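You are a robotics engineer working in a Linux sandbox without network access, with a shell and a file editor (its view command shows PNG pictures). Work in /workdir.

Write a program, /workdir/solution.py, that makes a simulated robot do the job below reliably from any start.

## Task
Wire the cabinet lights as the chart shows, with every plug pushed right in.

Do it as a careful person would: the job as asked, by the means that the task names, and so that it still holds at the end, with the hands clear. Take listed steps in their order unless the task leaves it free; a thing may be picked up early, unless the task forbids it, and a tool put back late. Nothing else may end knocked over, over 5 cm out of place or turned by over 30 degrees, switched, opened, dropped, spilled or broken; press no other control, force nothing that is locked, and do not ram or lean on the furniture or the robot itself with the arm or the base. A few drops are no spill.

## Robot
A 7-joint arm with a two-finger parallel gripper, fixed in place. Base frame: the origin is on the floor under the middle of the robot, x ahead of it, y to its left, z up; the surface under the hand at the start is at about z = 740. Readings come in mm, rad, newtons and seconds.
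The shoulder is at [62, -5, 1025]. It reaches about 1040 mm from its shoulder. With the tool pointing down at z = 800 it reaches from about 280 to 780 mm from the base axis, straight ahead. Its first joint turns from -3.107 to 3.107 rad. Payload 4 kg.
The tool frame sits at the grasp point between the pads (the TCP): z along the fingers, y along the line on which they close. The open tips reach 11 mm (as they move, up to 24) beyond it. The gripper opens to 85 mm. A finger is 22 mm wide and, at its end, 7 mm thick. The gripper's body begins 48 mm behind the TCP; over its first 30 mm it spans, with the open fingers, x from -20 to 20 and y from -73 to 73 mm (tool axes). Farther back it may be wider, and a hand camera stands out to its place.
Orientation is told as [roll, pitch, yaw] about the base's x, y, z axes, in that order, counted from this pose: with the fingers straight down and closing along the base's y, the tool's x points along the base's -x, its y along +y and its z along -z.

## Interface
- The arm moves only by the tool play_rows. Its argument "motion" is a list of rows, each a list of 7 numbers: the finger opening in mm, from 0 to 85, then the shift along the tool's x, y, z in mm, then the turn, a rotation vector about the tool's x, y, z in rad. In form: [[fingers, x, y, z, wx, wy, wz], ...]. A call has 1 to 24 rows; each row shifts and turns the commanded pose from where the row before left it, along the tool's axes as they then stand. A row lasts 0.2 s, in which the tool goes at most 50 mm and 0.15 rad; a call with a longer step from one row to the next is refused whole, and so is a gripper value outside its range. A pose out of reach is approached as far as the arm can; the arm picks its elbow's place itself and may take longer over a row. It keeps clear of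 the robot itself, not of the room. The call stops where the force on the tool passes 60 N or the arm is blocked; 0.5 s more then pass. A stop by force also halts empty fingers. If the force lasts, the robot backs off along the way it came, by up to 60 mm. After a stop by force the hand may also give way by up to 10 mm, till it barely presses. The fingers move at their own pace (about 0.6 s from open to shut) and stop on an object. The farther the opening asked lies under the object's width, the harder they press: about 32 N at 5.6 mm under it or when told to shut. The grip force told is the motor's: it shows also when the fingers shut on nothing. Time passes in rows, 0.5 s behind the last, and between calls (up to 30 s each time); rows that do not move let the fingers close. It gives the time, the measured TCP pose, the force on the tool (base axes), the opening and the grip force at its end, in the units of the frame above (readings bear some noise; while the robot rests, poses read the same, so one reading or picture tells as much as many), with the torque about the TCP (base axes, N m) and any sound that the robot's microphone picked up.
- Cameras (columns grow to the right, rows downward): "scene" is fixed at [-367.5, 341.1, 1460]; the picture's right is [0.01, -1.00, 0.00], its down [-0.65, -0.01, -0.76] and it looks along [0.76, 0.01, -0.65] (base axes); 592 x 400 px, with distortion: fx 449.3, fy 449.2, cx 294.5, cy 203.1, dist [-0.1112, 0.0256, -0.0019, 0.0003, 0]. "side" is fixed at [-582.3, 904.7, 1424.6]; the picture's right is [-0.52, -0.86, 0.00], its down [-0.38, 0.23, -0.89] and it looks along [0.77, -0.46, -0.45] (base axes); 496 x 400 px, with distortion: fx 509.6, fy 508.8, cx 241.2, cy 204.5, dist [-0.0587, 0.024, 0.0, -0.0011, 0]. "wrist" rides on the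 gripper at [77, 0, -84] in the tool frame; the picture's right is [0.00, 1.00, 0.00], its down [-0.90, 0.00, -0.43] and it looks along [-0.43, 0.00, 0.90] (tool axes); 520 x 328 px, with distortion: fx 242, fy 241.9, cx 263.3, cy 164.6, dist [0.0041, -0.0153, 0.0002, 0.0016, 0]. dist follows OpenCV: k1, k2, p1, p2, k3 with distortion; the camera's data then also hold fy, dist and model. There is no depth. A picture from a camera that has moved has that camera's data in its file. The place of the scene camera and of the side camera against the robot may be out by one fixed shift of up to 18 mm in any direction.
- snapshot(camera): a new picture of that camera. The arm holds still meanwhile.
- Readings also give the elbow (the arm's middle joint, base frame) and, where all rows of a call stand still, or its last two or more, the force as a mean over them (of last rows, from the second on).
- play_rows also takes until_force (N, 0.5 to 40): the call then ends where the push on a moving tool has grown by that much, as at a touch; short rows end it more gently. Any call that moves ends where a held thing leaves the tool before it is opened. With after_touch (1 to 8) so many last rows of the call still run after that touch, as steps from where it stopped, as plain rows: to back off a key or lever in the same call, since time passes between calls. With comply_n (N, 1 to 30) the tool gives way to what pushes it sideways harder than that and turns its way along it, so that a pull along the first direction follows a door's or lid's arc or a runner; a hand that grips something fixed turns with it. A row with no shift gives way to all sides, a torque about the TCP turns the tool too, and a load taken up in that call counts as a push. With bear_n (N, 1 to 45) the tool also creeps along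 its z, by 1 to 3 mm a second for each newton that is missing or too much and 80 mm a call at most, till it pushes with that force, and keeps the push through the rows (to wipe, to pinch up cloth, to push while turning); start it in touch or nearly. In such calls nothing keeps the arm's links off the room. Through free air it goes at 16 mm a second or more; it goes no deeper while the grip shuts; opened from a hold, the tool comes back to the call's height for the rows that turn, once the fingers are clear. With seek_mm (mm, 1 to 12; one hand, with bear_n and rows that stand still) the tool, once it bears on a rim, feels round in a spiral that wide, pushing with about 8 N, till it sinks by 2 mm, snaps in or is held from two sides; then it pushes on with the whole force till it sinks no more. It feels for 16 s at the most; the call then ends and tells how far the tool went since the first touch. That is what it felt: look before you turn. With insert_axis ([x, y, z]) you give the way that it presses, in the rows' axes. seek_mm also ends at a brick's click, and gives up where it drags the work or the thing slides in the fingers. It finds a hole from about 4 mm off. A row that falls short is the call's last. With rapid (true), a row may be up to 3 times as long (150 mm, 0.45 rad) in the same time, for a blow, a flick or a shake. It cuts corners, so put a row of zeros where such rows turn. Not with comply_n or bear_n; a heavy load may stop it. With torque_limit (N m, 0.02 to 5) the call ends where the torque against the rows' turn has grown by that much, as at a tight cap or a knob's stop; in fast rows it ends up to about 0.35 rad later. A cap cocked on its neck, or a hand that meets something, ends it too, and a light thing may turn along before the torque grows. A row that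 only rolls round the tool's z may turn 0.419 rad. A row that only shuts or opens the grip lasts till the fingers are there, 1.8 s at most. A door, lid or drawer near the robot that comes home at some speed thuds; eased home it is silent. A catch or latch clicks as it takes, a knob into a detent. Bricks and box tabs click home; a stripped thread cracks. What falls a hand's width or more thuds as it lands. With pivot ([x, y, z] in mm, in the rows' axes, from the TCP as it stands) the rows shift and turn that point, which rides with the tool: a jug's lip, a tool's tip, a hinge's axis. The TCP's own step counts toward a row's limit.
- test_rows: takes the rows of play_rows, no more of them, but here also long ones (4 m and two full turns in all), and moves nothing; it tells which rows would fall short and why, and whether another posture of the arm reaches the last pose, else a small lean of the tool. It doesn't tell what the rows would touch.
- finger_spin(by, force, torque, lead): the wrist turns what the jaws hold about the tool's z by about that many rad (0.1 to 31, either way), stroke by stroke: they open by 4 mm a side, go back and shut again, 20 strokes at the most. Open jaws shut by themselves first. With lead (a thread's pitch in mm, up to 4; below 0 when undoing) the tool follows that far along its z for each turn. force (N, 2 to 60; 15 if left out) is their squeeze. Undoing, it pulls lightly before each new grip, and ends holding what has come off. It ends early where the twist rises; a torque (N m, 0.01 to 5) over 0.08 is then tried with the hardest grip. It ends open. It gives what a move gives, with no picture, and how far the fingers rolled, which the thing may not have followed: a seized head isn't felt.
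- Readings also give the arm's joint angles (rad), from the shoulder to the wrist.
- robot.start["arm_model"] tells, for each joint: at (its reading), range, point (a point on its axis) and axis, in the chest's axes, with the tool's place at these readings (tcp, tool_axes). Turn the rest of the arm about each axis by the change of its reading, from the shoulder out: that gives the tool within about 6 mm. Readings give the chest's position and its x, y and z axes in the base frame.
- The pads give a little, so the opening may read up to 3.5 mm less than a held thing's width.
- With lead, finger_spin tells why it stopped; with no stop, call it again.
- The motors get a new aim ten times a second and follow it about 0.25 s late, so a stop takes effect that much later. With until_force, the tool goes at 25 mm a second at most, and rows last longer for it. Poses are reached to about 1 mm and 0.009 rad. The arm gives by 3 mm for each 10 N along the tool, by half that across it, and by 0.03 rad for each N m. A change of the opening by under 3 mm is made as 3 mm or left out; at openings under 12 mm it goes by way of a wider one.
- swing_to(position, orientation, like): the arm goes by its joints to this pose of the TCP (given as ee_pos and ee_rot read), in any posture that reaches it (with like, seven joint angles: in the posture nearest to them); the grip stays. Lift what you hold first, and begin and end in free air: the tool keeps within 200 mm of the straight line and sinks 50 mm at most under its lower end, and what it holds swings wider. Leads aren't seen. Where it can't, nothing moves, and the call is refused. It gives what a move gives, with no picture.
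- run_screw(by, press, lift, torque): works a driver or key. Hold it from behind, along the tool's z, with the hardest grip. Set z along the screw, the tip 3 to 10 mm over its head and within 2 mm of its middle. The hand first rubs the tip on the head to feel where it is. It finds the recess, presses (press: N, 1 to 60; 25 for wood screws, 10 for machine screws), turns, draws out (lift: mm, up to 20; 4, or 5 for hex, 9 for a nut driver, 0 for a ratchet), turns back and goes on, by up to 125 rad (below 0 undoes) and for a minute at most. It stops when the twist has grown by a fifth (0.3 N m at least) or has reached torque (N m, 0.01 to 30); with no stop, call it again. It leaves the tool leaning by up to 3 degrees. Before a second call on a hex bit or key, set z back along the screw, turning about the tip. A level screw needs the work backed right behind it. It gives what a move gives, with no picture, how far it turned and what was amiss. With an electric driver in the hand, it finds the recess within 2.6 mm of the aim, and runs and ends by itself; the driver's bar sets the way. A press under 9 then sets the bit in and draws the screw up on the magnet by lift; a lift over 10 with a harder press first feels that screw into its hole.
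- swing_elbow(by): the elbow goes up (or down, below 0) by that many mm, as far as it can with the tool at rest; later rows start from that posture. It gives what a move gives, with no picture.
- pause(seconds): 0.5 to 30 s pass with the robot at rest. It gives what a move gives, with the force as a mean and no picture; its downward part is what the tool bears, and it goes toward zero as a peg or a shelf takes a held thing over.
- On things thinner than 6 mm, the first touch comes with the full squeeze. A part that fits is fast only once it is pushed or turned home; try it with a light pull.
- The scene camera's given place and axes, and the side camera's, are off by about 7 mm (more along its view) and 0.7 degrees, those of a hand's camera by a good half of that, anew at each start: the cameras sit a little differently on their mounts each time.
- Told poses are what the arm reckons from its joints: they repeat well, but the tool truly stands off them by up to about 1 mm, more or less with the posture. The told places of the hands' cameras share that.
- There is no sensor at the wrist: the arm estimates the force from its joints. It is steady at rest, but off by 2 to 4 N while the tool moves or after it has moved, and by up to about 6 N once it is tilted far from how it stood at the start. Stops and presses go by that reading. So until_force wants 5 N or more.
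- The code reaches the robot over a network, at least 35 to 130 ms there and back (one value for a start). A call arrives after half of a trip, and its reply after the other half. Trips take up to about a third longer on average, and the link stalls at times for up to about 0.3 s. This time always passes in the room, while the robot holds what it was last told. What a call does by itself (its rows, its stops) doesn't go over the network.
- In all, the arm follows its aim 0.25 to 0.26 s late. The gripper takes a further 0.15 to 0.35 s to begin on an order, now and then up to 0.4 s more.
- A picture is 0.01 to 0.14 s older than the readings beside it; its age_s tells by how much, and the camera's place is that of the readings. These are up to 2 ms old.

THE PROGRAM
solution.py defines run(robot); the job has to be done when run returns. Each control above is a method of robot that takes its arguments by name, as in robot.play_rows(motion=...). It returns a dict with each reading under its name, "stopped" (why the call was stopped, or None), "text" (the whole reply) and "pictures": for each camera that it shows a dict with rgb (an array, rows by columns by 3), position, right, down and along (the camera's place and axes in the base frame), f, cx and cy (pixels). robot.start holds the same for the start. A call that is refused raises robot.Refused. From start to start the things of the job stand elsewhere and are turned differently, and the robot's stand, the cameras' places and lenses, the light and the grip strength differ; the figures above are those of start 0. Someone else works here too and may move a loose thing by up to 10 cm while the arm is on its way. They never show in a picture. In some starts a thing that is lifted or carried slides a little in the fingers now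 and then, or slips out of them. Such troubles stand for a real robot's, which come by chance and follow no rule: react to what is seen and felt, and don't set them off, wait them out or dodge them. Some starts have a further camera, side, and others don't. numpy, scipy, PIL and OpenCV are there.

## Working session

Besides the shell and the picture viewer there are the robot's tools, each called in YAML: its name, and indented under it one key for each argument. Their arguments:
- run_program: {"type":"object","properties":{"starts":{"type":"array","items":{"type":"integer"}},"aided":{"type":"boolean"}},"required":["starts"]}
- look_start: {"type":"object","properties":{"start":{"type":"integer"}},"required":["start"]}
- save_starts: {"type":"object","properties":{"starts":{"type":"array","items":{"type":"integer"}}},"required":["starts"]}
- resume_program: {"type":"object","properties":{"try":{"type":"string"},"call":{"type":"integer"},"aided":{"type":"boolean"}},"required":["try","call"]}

Start 0 reads:
time_s: 0.0
ee_pos: [392.3, 239.8, 1007.9]
ee_rot: [0.0, 0.0, 0.0]
ft_force: [0.0, 0.0, 0.0]
moment: [0.0, 0.0, 0.0]
opening: 85.1
gripper_force: 0.1
joint angles: [0.284, 0.316, -0.452, 1.644, 0.145, 1.216, 2.374]
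elbow: [184.9, 30.1, 1426.0]
chest position: [-0.0, -0.2, 1024.7]
chest axes: [[1.0, -0.0002, 0.0], [0.0002, 1.0, 0.0], [0.0, 0.0, 1.0]]
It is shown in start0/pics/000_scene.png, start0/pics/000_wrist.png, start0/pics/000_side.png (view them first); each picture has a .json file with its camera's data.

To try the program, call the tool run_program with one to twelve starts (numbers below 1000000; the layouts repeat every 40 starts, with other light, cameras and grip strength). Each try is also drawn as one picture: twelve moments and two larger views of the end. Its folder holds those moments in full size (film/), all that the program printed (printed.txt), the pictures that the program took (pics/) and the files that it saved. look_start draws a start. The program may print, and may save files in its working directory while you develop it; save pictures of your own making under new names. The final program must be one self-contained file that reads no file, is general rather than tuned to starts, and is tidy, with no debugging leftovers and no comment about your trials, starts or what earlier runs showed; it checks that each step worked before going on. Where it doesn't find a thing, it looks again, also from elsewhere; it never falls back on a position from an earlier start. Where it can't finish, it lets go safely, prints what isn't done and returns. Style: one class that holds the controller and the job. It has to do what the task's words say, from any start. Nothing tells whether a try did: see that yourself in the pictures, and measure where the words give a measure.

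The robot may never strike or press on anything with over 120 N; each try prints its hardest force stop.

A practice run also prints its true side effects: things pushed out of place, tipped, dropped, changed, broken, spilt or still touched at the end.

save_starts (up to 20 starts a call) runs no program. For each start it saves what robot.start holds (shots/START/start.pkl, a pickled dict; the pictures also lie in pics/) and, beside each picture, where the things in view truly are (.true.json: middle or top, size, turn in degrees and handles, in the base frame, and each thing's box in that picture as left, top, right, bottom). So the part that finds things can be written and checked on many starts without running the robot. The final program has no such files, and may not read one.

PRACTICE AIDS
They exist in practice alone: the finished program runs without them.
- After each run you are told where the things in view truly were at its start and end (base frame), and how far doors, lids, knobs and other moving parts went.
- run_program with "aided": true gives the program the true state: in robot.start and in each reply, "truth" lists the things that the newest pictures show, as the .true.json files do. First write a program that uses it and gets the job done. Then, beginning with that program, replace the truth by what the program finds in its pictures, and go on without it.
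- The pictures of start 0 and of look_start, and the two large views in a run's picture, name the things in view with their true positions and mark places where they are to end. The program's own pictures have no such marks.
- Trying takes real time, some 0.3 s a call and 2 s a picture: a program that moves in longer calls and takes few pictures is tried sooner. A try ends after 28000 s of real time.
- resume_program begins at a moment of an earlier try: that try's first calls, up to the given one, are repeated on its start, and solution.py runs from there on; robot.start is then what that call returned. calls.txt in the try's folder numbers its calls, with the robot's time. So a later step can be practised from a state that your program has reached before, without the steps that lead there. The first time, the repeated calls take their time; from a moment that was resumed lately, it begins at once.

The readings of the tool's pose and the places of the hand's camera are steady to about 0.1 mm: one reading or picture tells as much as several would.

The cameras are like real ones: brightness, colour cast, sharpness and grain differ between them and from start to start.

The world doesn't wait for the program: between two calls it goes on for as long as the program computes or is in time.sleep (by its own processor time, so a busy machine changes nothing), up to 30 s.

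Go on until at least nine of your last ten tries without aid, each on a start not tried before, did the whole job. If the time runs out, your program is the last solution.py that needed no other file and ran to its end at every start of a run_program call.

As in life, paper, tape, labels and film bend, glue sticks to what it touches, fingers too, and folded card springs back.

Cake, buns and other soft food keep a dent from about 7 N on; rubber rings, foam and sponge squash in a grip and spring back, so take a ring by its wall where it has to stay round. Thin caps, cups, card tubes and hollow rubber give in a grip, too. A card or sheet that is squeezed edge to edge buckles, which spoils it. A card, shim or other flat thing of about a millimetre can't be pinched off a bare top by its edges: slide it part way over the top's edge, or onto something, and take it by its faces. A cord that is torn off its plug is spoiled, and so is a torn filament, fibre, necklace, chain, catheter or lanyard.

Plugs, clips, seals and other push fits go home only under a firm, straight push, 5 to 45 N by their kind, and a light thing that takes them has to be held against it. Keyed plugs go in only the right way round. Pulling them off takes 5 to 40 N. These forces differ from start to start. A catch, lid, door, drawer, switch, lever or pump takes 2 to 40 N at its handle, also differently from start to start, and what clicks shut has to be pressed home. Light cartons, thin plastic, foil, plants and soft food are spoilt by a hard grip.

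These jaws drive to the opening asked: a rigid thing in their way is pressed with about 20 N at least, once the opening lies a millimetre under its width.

```bash
cd /workdir; ls -laR . | head -50; for f in start0/pics/*.json; do echo $f; cat $f; echo; done; nproc; free -g; python3 -V
```

```text
.:
total 16
drwxr-xr-x  4 agent agent 4096 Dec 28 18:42 .
drwxr-xr-x 22 root  root  4096 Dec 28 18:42 ..
drwxr-xr-x  2 agent agent 4096 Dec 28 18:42 pics
drwxr-xr-x  3 agent agent 4096 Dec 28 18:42 start0

./pics:
total 8
drwxr-xr-x 2 agent agent 4096 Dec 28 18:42 .
drwxr-xr-x 4 agent agent 4096 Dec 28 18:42 ..

./start0:
total 12
drwxr-xr-x 3 agent agent 4096 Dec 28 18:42 .
drwxr-xr-x 4 agent agent 4096 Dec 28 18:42 ..
drwxr-xr-x 2 agent agent 4096 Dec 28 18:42 pics

./start0/pics:
total 948
drwxr-xr-x 2 agent agent   4096 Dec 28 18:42 .
drwxr-xr-x 3 agent agent   4096 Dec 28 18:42 ..
-rw-r--r-- 1 agent agent    272 Jan  1  1970 000_scene.json
-rw-r--r-- 1 agent agent 383796 Jan  1  1970 000_scene.png
-rw-r--r-- 1 agent agent    272 Jan  1  1970 000_side.json
-rw-r--r-- 1 agent agent 297078 Jan  1  1970 000_side.png
-rw-r--r-- 1 agent agent    269 Jan  1  1970 000_wrist.json
-rw-r--r-- 1 agent agent 265742 Jan  1  1970 000_wrist.png
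start0/pics/000_scene.json
{"position": [-367.5, 341.1, 1460.0], "right": [0.0103, -0.9999, 0.0], "down": [-0.65, -0.0067, -0.7599], "along": [0.7599, 0.0078, -0.65], "f": 449.3, "cx": 294.5, "cy": 203.1, "fy": 449.2, "dist": [-0.1112, 0.0256, -0.0019, 0.0003, 0], "model": "radial", "age_s": 0.061}
start0/pics/000_side.json
{"position": [-582.3, 904.7, 1424.6], "right": [-0.5151, -0.8571, 0.0], "down": [-0.3831, 0.2303, -0.8945], "along": [0.7667, -0.4608, -0.447], "f": 509.6, "cx": 241.2, "cy": 204.5, "fy": 508.8, "dist": [-0.0587, 0.024, 0.0, -0.0011, 0], "model": "radial", "age_s": 0.082}
start0/pics/000_wrist.json
{"position": [315.7, 240.5, 1092.1], "right": [0.0003, 1.0, -0.0006], "down": [0.9027, 0.0, 0.4303], "along": [0.4303, -0.0007, -0.9027], "f": 242.0, "cx": 263.3, "cy": 164.6, "fy": 241.9, "dist": [0.0041, -0.0153, 0.0002, 0.0016, 0], "model": "radial", "age_s": 0.043}
2
               total        used        free      shared  buff/cache   available
Mem:               3           0           3           0           0           3
Swap:              0           0           0
Python 3.13.15
```

View /workdir/start0/pics/000_scene.png

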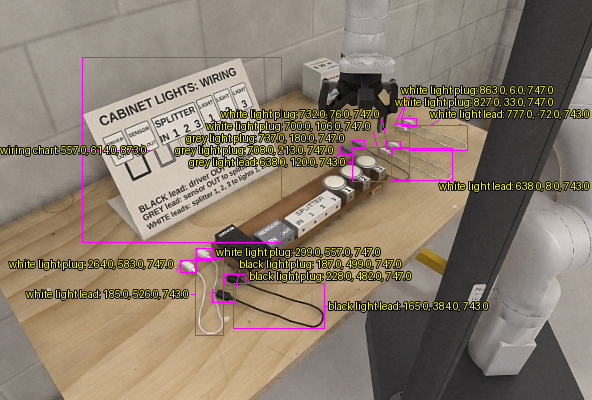

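View /workdir/start0/pics/000_wrist.png

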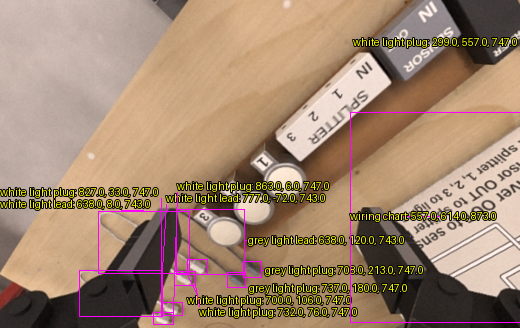

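View /workdir/start0/pics/000_side.png

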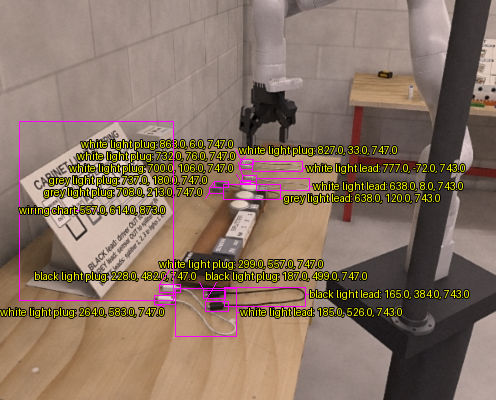

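save_starts:
  starts: [0,1,2,3,4,5,6,7,8,9,10,11,12,13,14,15,16,17,18,19]

```text
shots/0: start.pkl, pics/000_scene.true.json, pics/000_wrist.true.json, pics/000_side.true.json
shots/1: start.pkl, pics/000_scene.true.json, pics/000_wrist.true.json, pics/000_side.true.json
shots/2: start.pkl, pics/000_scene.true.json, pics/000_wrist.true.json, pics/000_side.true.json
shots/3: start.pkl, pics/000_scene.true.json, pics/000_wrist.true.json, pics/000_side.true.json
shots/4: start.pkl, pics/000_scene.true.json, pics/000_wrist.true.json, pics/000_side.true.json
shots/5: start.pkl, pics/000_scene.true.json, pics/000_wrist.true.json, pics/000_side.true.json
shots/6: start.pkl, pics/000_scene.true.json, pics/000_wrist.true.json, pics/000_side.true.json
shots/7: start.pkl, pics/000_scene.true.json, pics/000_wrist.true.json, pics/000_side.true.json
shots/8: start.pkl, pics/000_scene.true.json, pics/000_wrist.true.json, pics/000_side.true.json
shots/9: start.pkl, pics/000_scene.true.json, pics/000_wrist.true.json, pics/000_side.true.json
shots/10: start.pkl, pics/000_scene.true.json, pics/000_wrist.true.json, pics/000_side.true.json
shots/11: start.pkl, pics/000_scene.true.json, pics/000_wrist.true.json, pics/000_side.true.json
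shots/12: start.pkl, pics/000_scene.true.json, pics/000_wrist.true.json, pics/000_side.true.json
shots/13: start.pkl, pics/000_scene.true.json, pics/000_wrist.true.json, pics/000_side.true.json
shots/14: start.pkl, pics/000_scene.true.json, pics/000_wrist.true.json, pics/000_side.true.json
shots/15: start.pkl, pics/000_scene.true.json, pics/000_wrist.true.json, pics/000_side.true.json
shots/16: start.pkl, pics/000_scene.true.json, pics/000_wrist.true.json, pics/000_side.true.json
shots/17: start.pkl, pics/000_scene.true.json, pics/000_wrist.true.json, pics/000_side.true.json
shots/18: start.pkl, pics/000_scene.true.json, pics/000_wrist.true.json, pics/000_side.true.json
shots/19: start.pkl, pics/000_scene.true.json, pics/000_wrist.true.json, pics/000_side.true.json
```

look_start:
  start: 1

```text
time_s: 0.0
ee_pos: [331.5, 318.7, 1074.3]
ee_rot: [0.0, 0.0, -0.002]
ft_force: [0.0, 0.0, 0.0]
moment: [0.0, 0.0, 0.0]
opening: 85.1
gripper_force: 0.1
joint angles: [0.855, 0.26, -0.009, 1.464, 0.002, 1.417, 2.276]
elbow: [135.1, 77.9, 1432.0]
chest position: [-0.1, 0.2, 1024.9]
chest axes: [[1.0, -0.0002, 0.0], [0.0002, 1.0, 0.0], [0.0, 0.0, 1.0]]
pictures: runs/002_start1/pics/000_scene.png, runs/002_start1/pics/000_wrist.png, runs/002_start1/pics/000_side.png
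```

save_starts:
  starts: [20,21,22,23,24,25,26,27,28,29,30,31,32,33,34,35,36,37,38,39]

```text
shots/20: start.pkl, pics/000_scene.true.json, pics/000_wrist.true.json, pics/000_side.true.json
shots/21: start.pkl, pics/000_scene.true.json, pics/000_wrist.true.json, pics/000_side.true.json
shots/22: start.pkl, pics/000_scene.true.json, pics/000_wrist.true.json, pics/000_side.true.json
shots/23: start.pkl, pics/000_scene.true.json, pics/000_wrist.true.json, pics/000_side.true.json
shots/24: start.pkl, pics/000_scene.true.json, pics/000_wrist.true.json, pics/000_side.true.json
shots/25: start.pkl, pics/000_scene.true.json, pics/000_wrist.true.json, pics/000_side.true.json
shots/26: start.pkl, pics/000_scene.true.json, pics/000_wrist.true.json, pics/000_side.true.json
shots/27: start.pkl, pics/000_scene.true.json, pics/000_wrist.true.json, pics/000_side.true.json
shots/28: start.pkl, pics/000_scene.true.json, pics/000_wrist.true.json, pics/000_side.true.json
shots/29: start.pkl, pics/000_scene.true.json, pics/000_wrist.true.json, pics/000_side.true.json
shots/30: start.pkl, pics/000_scene.true.json, pics/000_wrist.true.json, pics/000_side.true.json
shots/31: start.pkl, pics/000_scene.true.json, pics/000_wrist.true.json, pics/000_side.true.json
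shots/32: start.pkl, pics/000_scene.true.json, pics/000_wrist.true.json, pics/000_side.true.json
shots/33: start.pkl, pics/000_scene.true.json, pics/000_wrist.true.json, pics/000_side.true.json
shots/34: start.pkl, pics/000_scene.true.json, pics/000_wrist.true.json, pics/000_side.true.json
shots/35: start.pkl, pics/000_scene.true.json, pics/000_wrist.true.json, pics/000_side.true.json
shots/36: start.pkl, pics/000_scene.true.json, pics/000_wrist.true.json, pics/000_side.true.json
shots/37: start.pkl, pics/000_scene.true.json, pics/000_wrist.true.json, pics/000_side.true.json
shots/38: start.pkl, pics/000_scene.true.json, pics/000_wrist.true.json, pics/000_side.true.json
shots/39: start.pkl, pics/000_scene.true.json, pics/000_wrist.true.json, pics/000_side.true.json
```

```bash
cd /workdir; ls -R shots/0; cat shots/0/pics/000_scene.true.json; python3 -c "
import pickle
d=pickle.load(open('shots/0/start.pkl','rb'))
for k,v in d.items():
    if k!='pictures': print(k,':',v)
for k,v in d['pictures'].items():
    print(k,{a:(b.shape if a=='rgb' else b) for a,b in v.items()})
"; pip list 2>/dev/null
```

```text
shots/0:
pics
start.pkl

shots/0/pics:
000_scene.json
000_scene.png
000_scene.true.json
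000_side.json
000_side.png
000_side.true.json
000_wrist.json
000_wrist.png
000_wrist.true.json
{"time_s": 0.0, "things": [{"name": "black light lead", "centre": [165.0, 384.0, 743.0], "corners": [[179.0, 478.0, 747.0], [121.0, 316.0, 742.0], [150.0, 305.0, 742.0], [220.0, 462.0, 747.0]], "top_z": 747.0, "box": [233, 283, 324, 328]}, {"name": "black light plug", "centre": [187.0, 499.0, 747.0], "size": [14.0, 14.0, 48.0], "yaw": -22.0, "tilt": 90, "foot_top_z": [740.0, 754.0], "box": [212, 289, 235, 302]}, {"name": "black light plug", "centre": [228.0, 482.0, 747.0], "size": [14.0, 14.0, 48.0], "yaw": -22.0, "tilt": 90, "foot_top_z": [740.0, 754.0], "box": [224, 274, 245, 285]}, {"name": "grey light lead", "centre": [638.0, 120.0, 743.0], "corners": [[570.0, 78.0, 742.0], [589.0, 57.0, 742.0], [721.0, 165.0, 747.0], [692.0, 198.0, 747.0]], "top_z": 747.0, "box": [352, 147, 409, 181]}, {"name": "grey light plug", "centre": [708.0, 213.0, 747.0], "size": [14.0, 14.0, 48.0], "yaw": -48.0, "tilt": 90, "foot_top_z": [740.0, 754.0], "box": [340, 145, 353, 154]}, {"name": "grey light plug", "centre": [737.0, 180.0, 747.0], "size": [14.0, 14.0, 48.0], "yaw": -48.0, "tilt": 90, "foot_top_z": [740.0, 754.0], "box": [351, 140, 364, 148]}, {"name": "white light lead", "centre": [185.0, 526.0, 743.0], "corners": [[105.0, 524.0, 742.0], [112.0, 496.0, 742.0], [286.0, 539.0, 747.0], [251.0, 566.0, 747.0]], "top_z": 747.0, "box": [195, 258, 223, 335]}, {"name": "white light plug", "centre": [264.0, 583.0, 747.0], "size": [14.0, 14.0, 48.0], "yaw": -38.0, "tilt": 90, "foot_top_z": [740.0, 754.0], "box": [180, 260, 196, 272]}, {"name": "white light plug", "centre": [299.0, 557.0, 747.0], "size": [14.0, 14.0, 48.0], "yaw": -38.0, "tilt": 90, "foot_top_z": [740.0, 754.0], "box": [196, 248, 212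, 260]}, {"name": "white light lead", "centre": [638.0, 8.0, 743.0], "corners": [[685.0, 90.0, 747.0], [574.0, -39.0, 742.0], [595.0, -58.0, 742.0], [718.0, 60.0, 747.0]], "top_z": 747.0, "box": [391, 148, 452, 180]}, {"name": "white light plug", "centre": [700.0, 106.0, 747.0], "size": [14.0, 14.0, 48.0], "yaw": -43.0, "tilt": 90, "foot_top_z": [740.0, 754.0], "box": [377, 147, 392, 155]}, {"name": "white light plug", "centre": [732.0, 76.0, 747.0], "size": [14.0, 14.0, 48.0], "yaw": -43.0, "tilt": 90, "foot_top_z": [740.0, 754.0], "box": [386, 141, 400, 149]}, {"name": "white light lead", "centre": [777.0, -72.0, 743.0], "corners": [[814.0, 15.0, 747.0], [718.0, -127.0, 742.0], [742.0, -143.0, 742.0], [850.0, -11.0, 747.0]], "top_z": 747.0, "box": [409, 125, 467, 150]}, {"name": "white light plug", "centre": [827.0, 33.0, 747.0], "size": [14.0, 14.0, 48.0], "yaw": -37.0, "tilt": 90, "foot_top_z": [740.0, 754.0], "box": [395, 124, 409, 131]}, {"name": "white light plug", "centre": [863.0, 6.0, 747.0], "size": [14.0, 14.0, 48.0], "yaw": -37.0, "tilt": 90, "foot_top_z": [740.0, 754.0], "box": [401, 118, 416, 126]}, {"name": "wiring chart", "centre": [557.0, 614.0, 873.0], "size": [420.0, 193.0, 265.0], "yaw": -46.0, "tilt": 0, "foot_top_z": [740.0, 1005.0], "box": [82, 57, 281, 242]}]}stopped : None
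text : time_s: 0.0
ee_pos: [392.3, 239.8, 1007.9]
ee_rot: [0.0, 0.0, 0.0]
ft_force: [0.0, 0.0, 0.0]
moment: [0.0, 0.0, 0.0]
opening: 85.1
gripper_force: 0.1
joint angles: [0.284, 0.316, -0.452, 1.644, 0.145, 1.216, 2.374]
elbow: [184.9, 30.1, 1426.0]
chest position: [-0.0, -0.2, 1024.7]
chest axes: [[1.0, -0.0002, 0.0], [0.0002, 1.0, 0.0], [0.0, 0.0, 1.0]]
time_s : 0.0
ee_pos : [392.3, 239.8, 1007.9]
ee_rot : [0.0, 0.0, 0.0]
ft_force : [0.0, 0.0, 0.0]
moment : [0.0, 0.0, 0.0]
opening : 85.1
gripper_force : 0.1
joint angles : [0.284, 0.316, -0.452, 1.644, 0.145, 1.216, 2.374]
elbow : [184.9, 30.1, 1426.0]
chest position : [-0.0, -0.2, 1024.7]
chest axes : [[1.0, -0.0002, 0.0], [0.0002, 1.0, 0.0], [0.0, 0.0, 1.0]]
arm_model : {'at': [0.28466, 0.31573, -0.45152, 1.6434, 0.14521, 1.21597, 2.37347], 'range': [[-3.05433, 3.05433], [-2.19911, 2.19911], [-3.05433, 3.05433], [0.03491, 2.53073], [-3.05433, 3.05433], [-2.04204, 2.04204], [-3.05433, 3.05433]], 'point': [[60.0, 0.0, -128.4], [61.5, -5.2, 0.0], [126.0, 7.1, 200.0], [184.5, 30.2, 400.8], [321.0, 170.6, 329.3], [392.4, 239.7, 292.4], [392.3, 239.8, 125.0]], 'axis': [[0.0, 0.0, 1.0], [-0.2809, 0.9598, 0.0], [-0.2979, -0.0872, -0.9506], [-0.6508, 0.747, 0.1355], [-0.6749, -0.651, 0.3475], [-0.6943, 0.7197, -0.0002], [0.0, 0.0002, 1.0]], 'slides': [False, False, False, False, False, False, False], 'tcp': [392.3, 239.8, -17.1], 'tool_axes': [[-1.0, 0.0006, 0.0], [0.0006, 1.0, -0.0002], [0.0, -0.0002, -1.0]]}
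scene {'position': array([-367.5,  341.1, 1460. ]), 'right': array([ 0.0103, -0.9999,  0.    ]), 'down': array([-0.65  , -0.0067, -0.7599]), 'along': array([ 0.7599,  0.0078, -0.65  ]), 'f': 449.3, 'cx': 294.5, 'cy': 203.1, 'fy': 449.2, 'dist': array([-0.1112,  0.0256, -0.0019,  0.0003,  0.    ]), 'model': 'radial', 'age_s': 0.061, 'rgb': (400, 592, 3)}
wrist {'position': array([ 315.7,  240.5, 1092.1]), 'right': array([ 3.e-04,  1.e+00, -6.e-04]), 'down': array([0.9027, 0.    , 0.4303]), 'along': array([ 4.303e-01, -7.000e-04, -9.027e-01]), 'f': 242.0, 'cx': 263.3, 'cy': 164.6, 'fy': 241.9, 'dist': array([ 0.0041, -0.0153,  0.0002,  0.0016,  0.    ]), 'model': 'radial', 'age_s': 0.043, 'rgb': (328, 520, 3)}
side {'position': array([-582.3,  904.7, 1424.6]), 'right': array([-0.5151, -0.8571,  0.    ]), 'down': array([-0.3831,  0.2303, -0.8945]), 'along': array([ 0.7667, -0.4608, -0.447 ]), 'f': 509.6, 'cx': 241.2, 'cy': 204.5, 'fy': 508.8, 'dist': array([-0.0587,  0.024 ,  0.    , -0.0011,  0.    ]), 'model': 'radial', 'age_s': 0.082, 'rgb': (400, 496, 3)}
```

```bash
cd /workdir; mkdir -p tmp; cat > tools.py <<'E'
import pickle, json, numpy as np, cv2, os
from PIL import Image
def load(s):
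    return pickle.load(open(f'/workdir/shots/{s}/start.pkl','rb'))
def truth(s):
    out={}
    for c in ('scene','wrist','side'):
        p=f'/workdir/shots/{s}/pics/000_{c}.true.json'
        if os.path.exists(p):
            for t in json.load(open(p))['things']:
                out[(t['name'],tuple(t['centre']))]=t
    return list(out.values())
def grid(ims,cols,path,scale=1):
    h=max(i.shape[0] for i in ims); w=max(i.shape[1] for i in ims)
    rows=(len(ims)+cols-1)//cols
    G=np.zeros((rows*h,cols*w,3),np.uint8)
    for k,i in enumerate(ims):
        if i.ndim==2: i=np.dstack([i]*3)
        G[k//cols*h:k//cols*h+i.shape[0],k%cols*w:k%cols*w+i.shape[1]]=i
    if scale!=1: G=cv2.resize(G,None,fx=scale,fy=scale,interpolation=cv2.INTER_CUBIC if scale>1 else cv2.INTER_AREA)
    Image.fromarray(G).save(path)
E
python3 -c "
from tools import *
for b in range(0,40,9):
    ims=[]
    for s in range(b,min(b+9,40)):
        im=load(s)['pictures']['scene']['rgb'].copy(); cv2.putText(im,str(s),(5,20),0,.7,(255,0,0),2); ims.append(im)
    grid(ims,3,f'tmp/sc{b}.png')
for s in range(40):
    d=load(s); print(s,d['ee_pos'],d['ee_rot'],{k:(v['rgb'].shape[:2],v['f']) for k,v in d['pictures'].items()}, d['pictures']['scene']['position'], d['chest position'])
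im=load(0)['pictures']['scene']['rgb']
grid([im],1,'tmp/a.png',3)
"
```

```text
0 [392.3, 239.8, 1007.9] [0.0, 0.0, 0.0] {'scene': ((400, 592), 449.3), 'wrist': ((328, 520), 242.0), 'side': ((400, 496), 509.6)} [-367.5  341.1 1460. ] [-0.0, -0.2, 1024.7]
1 [331.5, 318.7, 1074.3] [0.0, 0.0, -0.002] {'scene': ((400, 592), 383.3), 'wrist': ((328, 520), 242.0), 'side': ((400, 496), 432.9)} [-347.5  816.1 1450.5] [-0.1, 0.2, 1024.9]
2 [117.4, 357.5, 1086.4] [0.0, 0.0, 0.0] {'scene': ((400, 592), 486.7), 'wrist': ((328, 520), 242.0), 'side': ((400, 496), 450.9)} [ 483.3 -443.4 1947. ] [-0.2, -0.1, 1024.7]
3 [440.5, -37.4, 1083.9] [-0.002, -0.003, 0.0] {'scene': ((400, 592), 340.6), 'wrist': ((328, 520), 242.0), 'side': ((400, 496), 509.6)} [ 858.7 -414.  1452.5] [0.1, 0.2, 1024.9]
4 [398.0, 262.8, 1096.9] [0.0, 0.0, 0.0] {'scene': ((400, 592), 338.9), 'wrist': ((328, 520), 242.0), 'side': ((400, 496), 509.6)} [-136.7  396.4 1685.5] [-0.0, 0.0, 1024.8]
5 [182.7, 421.8, 1018.6] [0.0, 0.0, 0.0] {'scene': ((400, 592), 465.5), 'wrist': ((328, 520), 242.0), 'side': ((400, 496), 456.5)} [ 316.  -419.7 1456.3] [0.1, 0.0, 1024.7]
6 [483.4, 85.1, 1066.9] [0.002, 0.0, 0.0] {'scene': ((400, 592), 487.2), 'wrist': ((328, 520), 242.0), 'side': ((400, 496), 509.6)} [-665.7  825.6 1579.3] [-0.1, -0.0, 1024.7]
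7 [527.2, 130.3, 1006.4] [0.0, 0.0, -0.005] {'scene': ((400, 592), 411.0), 'wrist': ((328, 520), 242.0), 'side': ((400, 496), 422.2)} [  13.1  520.9 1528.1] [0.1, -0.1, 1024.6]
8 [227.6, 399.8, 1082.1] [0.0, 0.0, 0.0] {'scene': ((400, 592), 399.3), 'wrist': ((328, 520), 242.0), 'side': ((400, 496), 509.6)} [ 587.5 -303.4 1517. ] [-0.2, -0.0, 1024.7]
9 [459.8, -8.1, 1066.4] [0.0, 0.0, -0.002] {'scene': ((400, 592), 333.2), 'wrist': ((328, 520), 242.0), 'side': ((400, 496), 443.7)} [ -94.   653.5 1702.4] [-0.0, -0.1, 1024.7]
10 [486.8, 241.0, 1021.5] [0.0, 0.0, 0.0] {'scene': ((400, 592), 447.8), 'wrist': ((328, 520), 242.0), 'side': ((400, 496), 430.3)} [-262.4  261.  1515.7] [-0.1, -0.0, 1024.7]
11 [454.6, 67.2, 1061.7] [0.0, 0.0, 0.0] {'scene': ((400, 592), 452.8), 'wrist': ((328, 520), 242.0), 'side': ((400, 496), 379.6)} [-150.  -949.4 1855.6] [0.1, -0.0, 1024.8]
12 [467.0, 278.5, 1008.4] [0.001, 0.0, -0.002] {'scene': ((400, 592), 431.6), 'wrist': ((328, 520), 242.0), 'side': ((400, 496), 509.6)} [-260.2  389.3 1530.1] [-0.1, -0.0, 1024.7]
13 [436.9, -24.3, 1080.3] [-0.004, 0.0, -0.003] {'scene': ((400, 592), 456.1), 'wrist': ((328, 520), 242.0), 'side': ((400, 496), 509.6)} [  112.2 -1080.   1777.8] [-0.1, 0.1, 1024.7]
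14 [431.2, 144.8, 1007.4] [0.002, 0.0, 0.0] {'scene': ((400, 592), 362.5), 'wrist': ((328, 520), 242.0), 'side': ((400, 496), 447.1)} [-206.8  579.3 1691.7] [0.1, -0.0, 1024.8]
15 [509.1, 26.3, 1048.3] [0.004, 0.0, -0.002] {'scene': ((400, 592), 388.6), 'wrist': ((328, 520), 242.0), 'side': ((400, 496), 402.9)} [-447.6  518.2 1448.5] [-0.0, -0.2, 1024.7]
16 [457.3, 50.1, 1080.2] [0.001, -0.002, 0.0] {'scene': ((400, 592), 487.2), 'wrist': ((328, 520), 242.0), 'side': ((400, 496), 365.7)} [-598.7  777.  1601.7] [0.1, -0.1, 1024.9]
17 [458.9, -29.7, 1036.5] [0.0, 0.0, 0.0] {'scene': ((400, 592), 487.2), 'wrist': ((328, 520), 242.0), 'side': ((400, 496), 456.3)} [-615.2  466.4 1711. ] [-0.1, -0.3, 1024.6]
18 [344.2, -305.0, 1003.6] [0.002, -0.003, 0.0] {'scene': ((400, 592), 487.2), 'wrist': ((328, 520), 242.0), 'side': ((400, 496), 497.4)} [  -10.3 -1077.6  1566. ] [0.1, 0.0, 1024.9]
19 [488.2, 238.5, 1076.0] [0.0, 0.0, 0.0] {'scene': ((400, 592), 487.2), 'wrist': ((328, 520), 242.0), 'side': ((400, 496), 400.2)} [-478.4  498.5 1871.4] [-0.1, -0.0, 1024.9]
20 [388.4, 238.5, 998.1] [0.0, -0.002, 0.0] {'scene': ((400, 592), 427.0), 'wrist': ((328, 520), 242.0), 'side': ((400, 496), 476.5)} [-392.9  580.1 1377.9] [-0.2, 0.1, 1024.9]
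21 [520.6, 0.5, 1015.5] [0.0, -0.002, -0.001] {'scene': ((400, 592), 461.5), 'wrist': ((328, 520), 242.0), 'side': ((400, 496), 404.3)} [1085.5 -444.7 1680.9] [0.1, -0.1, 1024.9]
22 [420.2, 186.5, 1091.9] [0.0, 0.0, -0.002] {'scene': ((400, 592), 487.2), 'wrist': ((328, 520), 242.0), 'side': ((400, 496), 509.6)} [ 296.3 -392.1 1533. ] [0.1, -0.2, 1024.9]
23 [487.5, 143.3, 993.0] [0.002, -0.002, 0.0] {'scene': ((400, 592), 462.7), 'wrist': ((328, 520), 242.0), 'side': ((400, 496), 370.4)} [-356.2  636.  1969.7] [-0.0, -0.0, 1024.9]
24 [457.3, -49.8, 1027.5] [0.0, 0.0, 0.0] {'scene': ((400, 592), 457.6), 'wrist': ((328, 520), 242.0), 'side': ((400, 496), 412.2)} [ -25.7  631.7 1362. ] [0.1, 0.0, 1024.7]
25 [87.8, 451.3, 1022.9] [-0.002, 0.0, 0.0] {'scene': ((400, 592), 415.1), 'wrist': ((328, 520), 242.0), 'side': ((400, 496), 412.4)} [ 699.2 -375.6 1457.1] [-0.0, -0.0, 1024.9]
26 [497.4, 93.8, 1066.4] [0.0, 0.0, -0.002] {'scene': ((400, 592), 422.4), 'wrist': ((328, 520), 242.0), 'side': ((400, 496), 496.4)} [-392.6  272.7 1421.9] [0.1, 0.1, 1024.8]
27 [405.8, 216.2, 1075.7] [0.0, 0.0, 0.0] {'scene': ((400, 592), 337.2), 'wrist': ((328, 520), 242.0), 'side': ((400, 496), 509.6)} [-177.3  794.4 1685.5] [0.1, -0.0, 1024.9]
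28 [459.0, -39.9, 1060.8] [0.0, -0.002, -0.002] {'scene': ((400, 592), 462.9), 'wrist': ((328, 520), 242.0), 'side': ((400, 496), 452.1)} [1052.9 -412.3 1775.9] [-0.1, 0.1, 1024.8]
29 [448.8, 99.4, 1033.1] [0.0, 0.0, 0.0] {'scene': ((400, 592), 435.5), 'wrist': ((328, 520), 242.0), 'side': ((400, 496), 509.6)} [-472.2  705.  1428.3] [0.1, -0.2, 1024.6]
30 [186.4, 419.8, 1015.5] [-0.002, 0.0, 0.0] {'scene': ((400, 592), 453.9), 'wrist': ((328, 520), 242.0), 'side': ((400, 496), 509.6)} [1113.6 -426.4 1648. ] [-0.1, 0.2, 1024.7]
31 [539.7, 61.1, 1009.9] [0.0, 0.0, 0.0] {'scene': ((400, 592), 396.2), 'wrist': ((328, 520), 242.0), 'side': ((400, 496), 477.4)} [-260.2  523.7 1585.2] [-0.2, 0.0, 1024.8]
32 [144.1, 347.1, 1088.9] [-0.002, 0.0, 0.001] {'scene': ((400, 592), 487.2), 'wrist': ((328, 520), 242.0), 'side': ((400, 496), 449.5)} [ 460.  -678.8 1784.4] [0.2, 0.0, 1025.0]
33 [448.2, 4.9, 1059.3] [0.0, -0.002, -0.002] {'scene': ((400, 592), 362.7), 'wrist': ((328, 520), 242.0), 'side': ((400, 496), 412.8)} [-217.   713.8 1438.5] [-0.1, 0.1, 1024.9]
34 [106.1, 360.9, 1088.8] [-0.002, 0.0, 0.0] {'scene': ((400, 592), 389.9), 'wrist': ((328, 520), 242.0), 'side': ((400, 496), 450.3)} [ 455.6 -407.3 1638.3] [0.2, 0.0, 1024.8]
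35 [390.7, 241.7, 1002.5] [0.0, 0.001, -0.002] {'scene': ((400, 592), 487.2), 'wrist': ((328, 520), 242.0), 'side': ((400, 496), 477.8)} [-788.  1135.4 1776.8] [-0.1, -0.0, 1024.8]
36 [392.4, 150.4, 1044.5] [0.002, -0.002, -0.002] {'scene': ((400, 592), 405.8), 'wrist': ((328, 520), 242.0), 'side': ((400, 496), 461.9)} [-399.5  385.6 1449.8] [-0.0, -0.0, 1024.8]
37 [466.7, 189.7, 987.6] [0.0, -0.003, 0.0] {'scene': ((400, 592), 317.1), 'wrist': ((328, 520), 242.0), 'side': ((400, 496), 509.6)} [ -23.3  618.3 1749. ] [-0.0, -0.1, 1024.8]
38 [99.9, 413.8, 1017.9] [-0.002, 0.0, 0.0] {'scene': ((400, 592), 326.8), 'wrist': ((328, 520), 242.0), 'side': ((400, 496), 426.2)} [-104.7  638.2 1714.4] [-0.0, 0.1, 1024.7]
39 [539.1, 52.4, 990.5] [0.0, 0.0, 0.0] {'scene': ((400, 592), 450.6), 'wrist': ((328, 520), 242.0), 'side': ((400, 496), 509.6)} [-259.1  485.1 1477.5] [0.3, -0.0, 1024.7]
```

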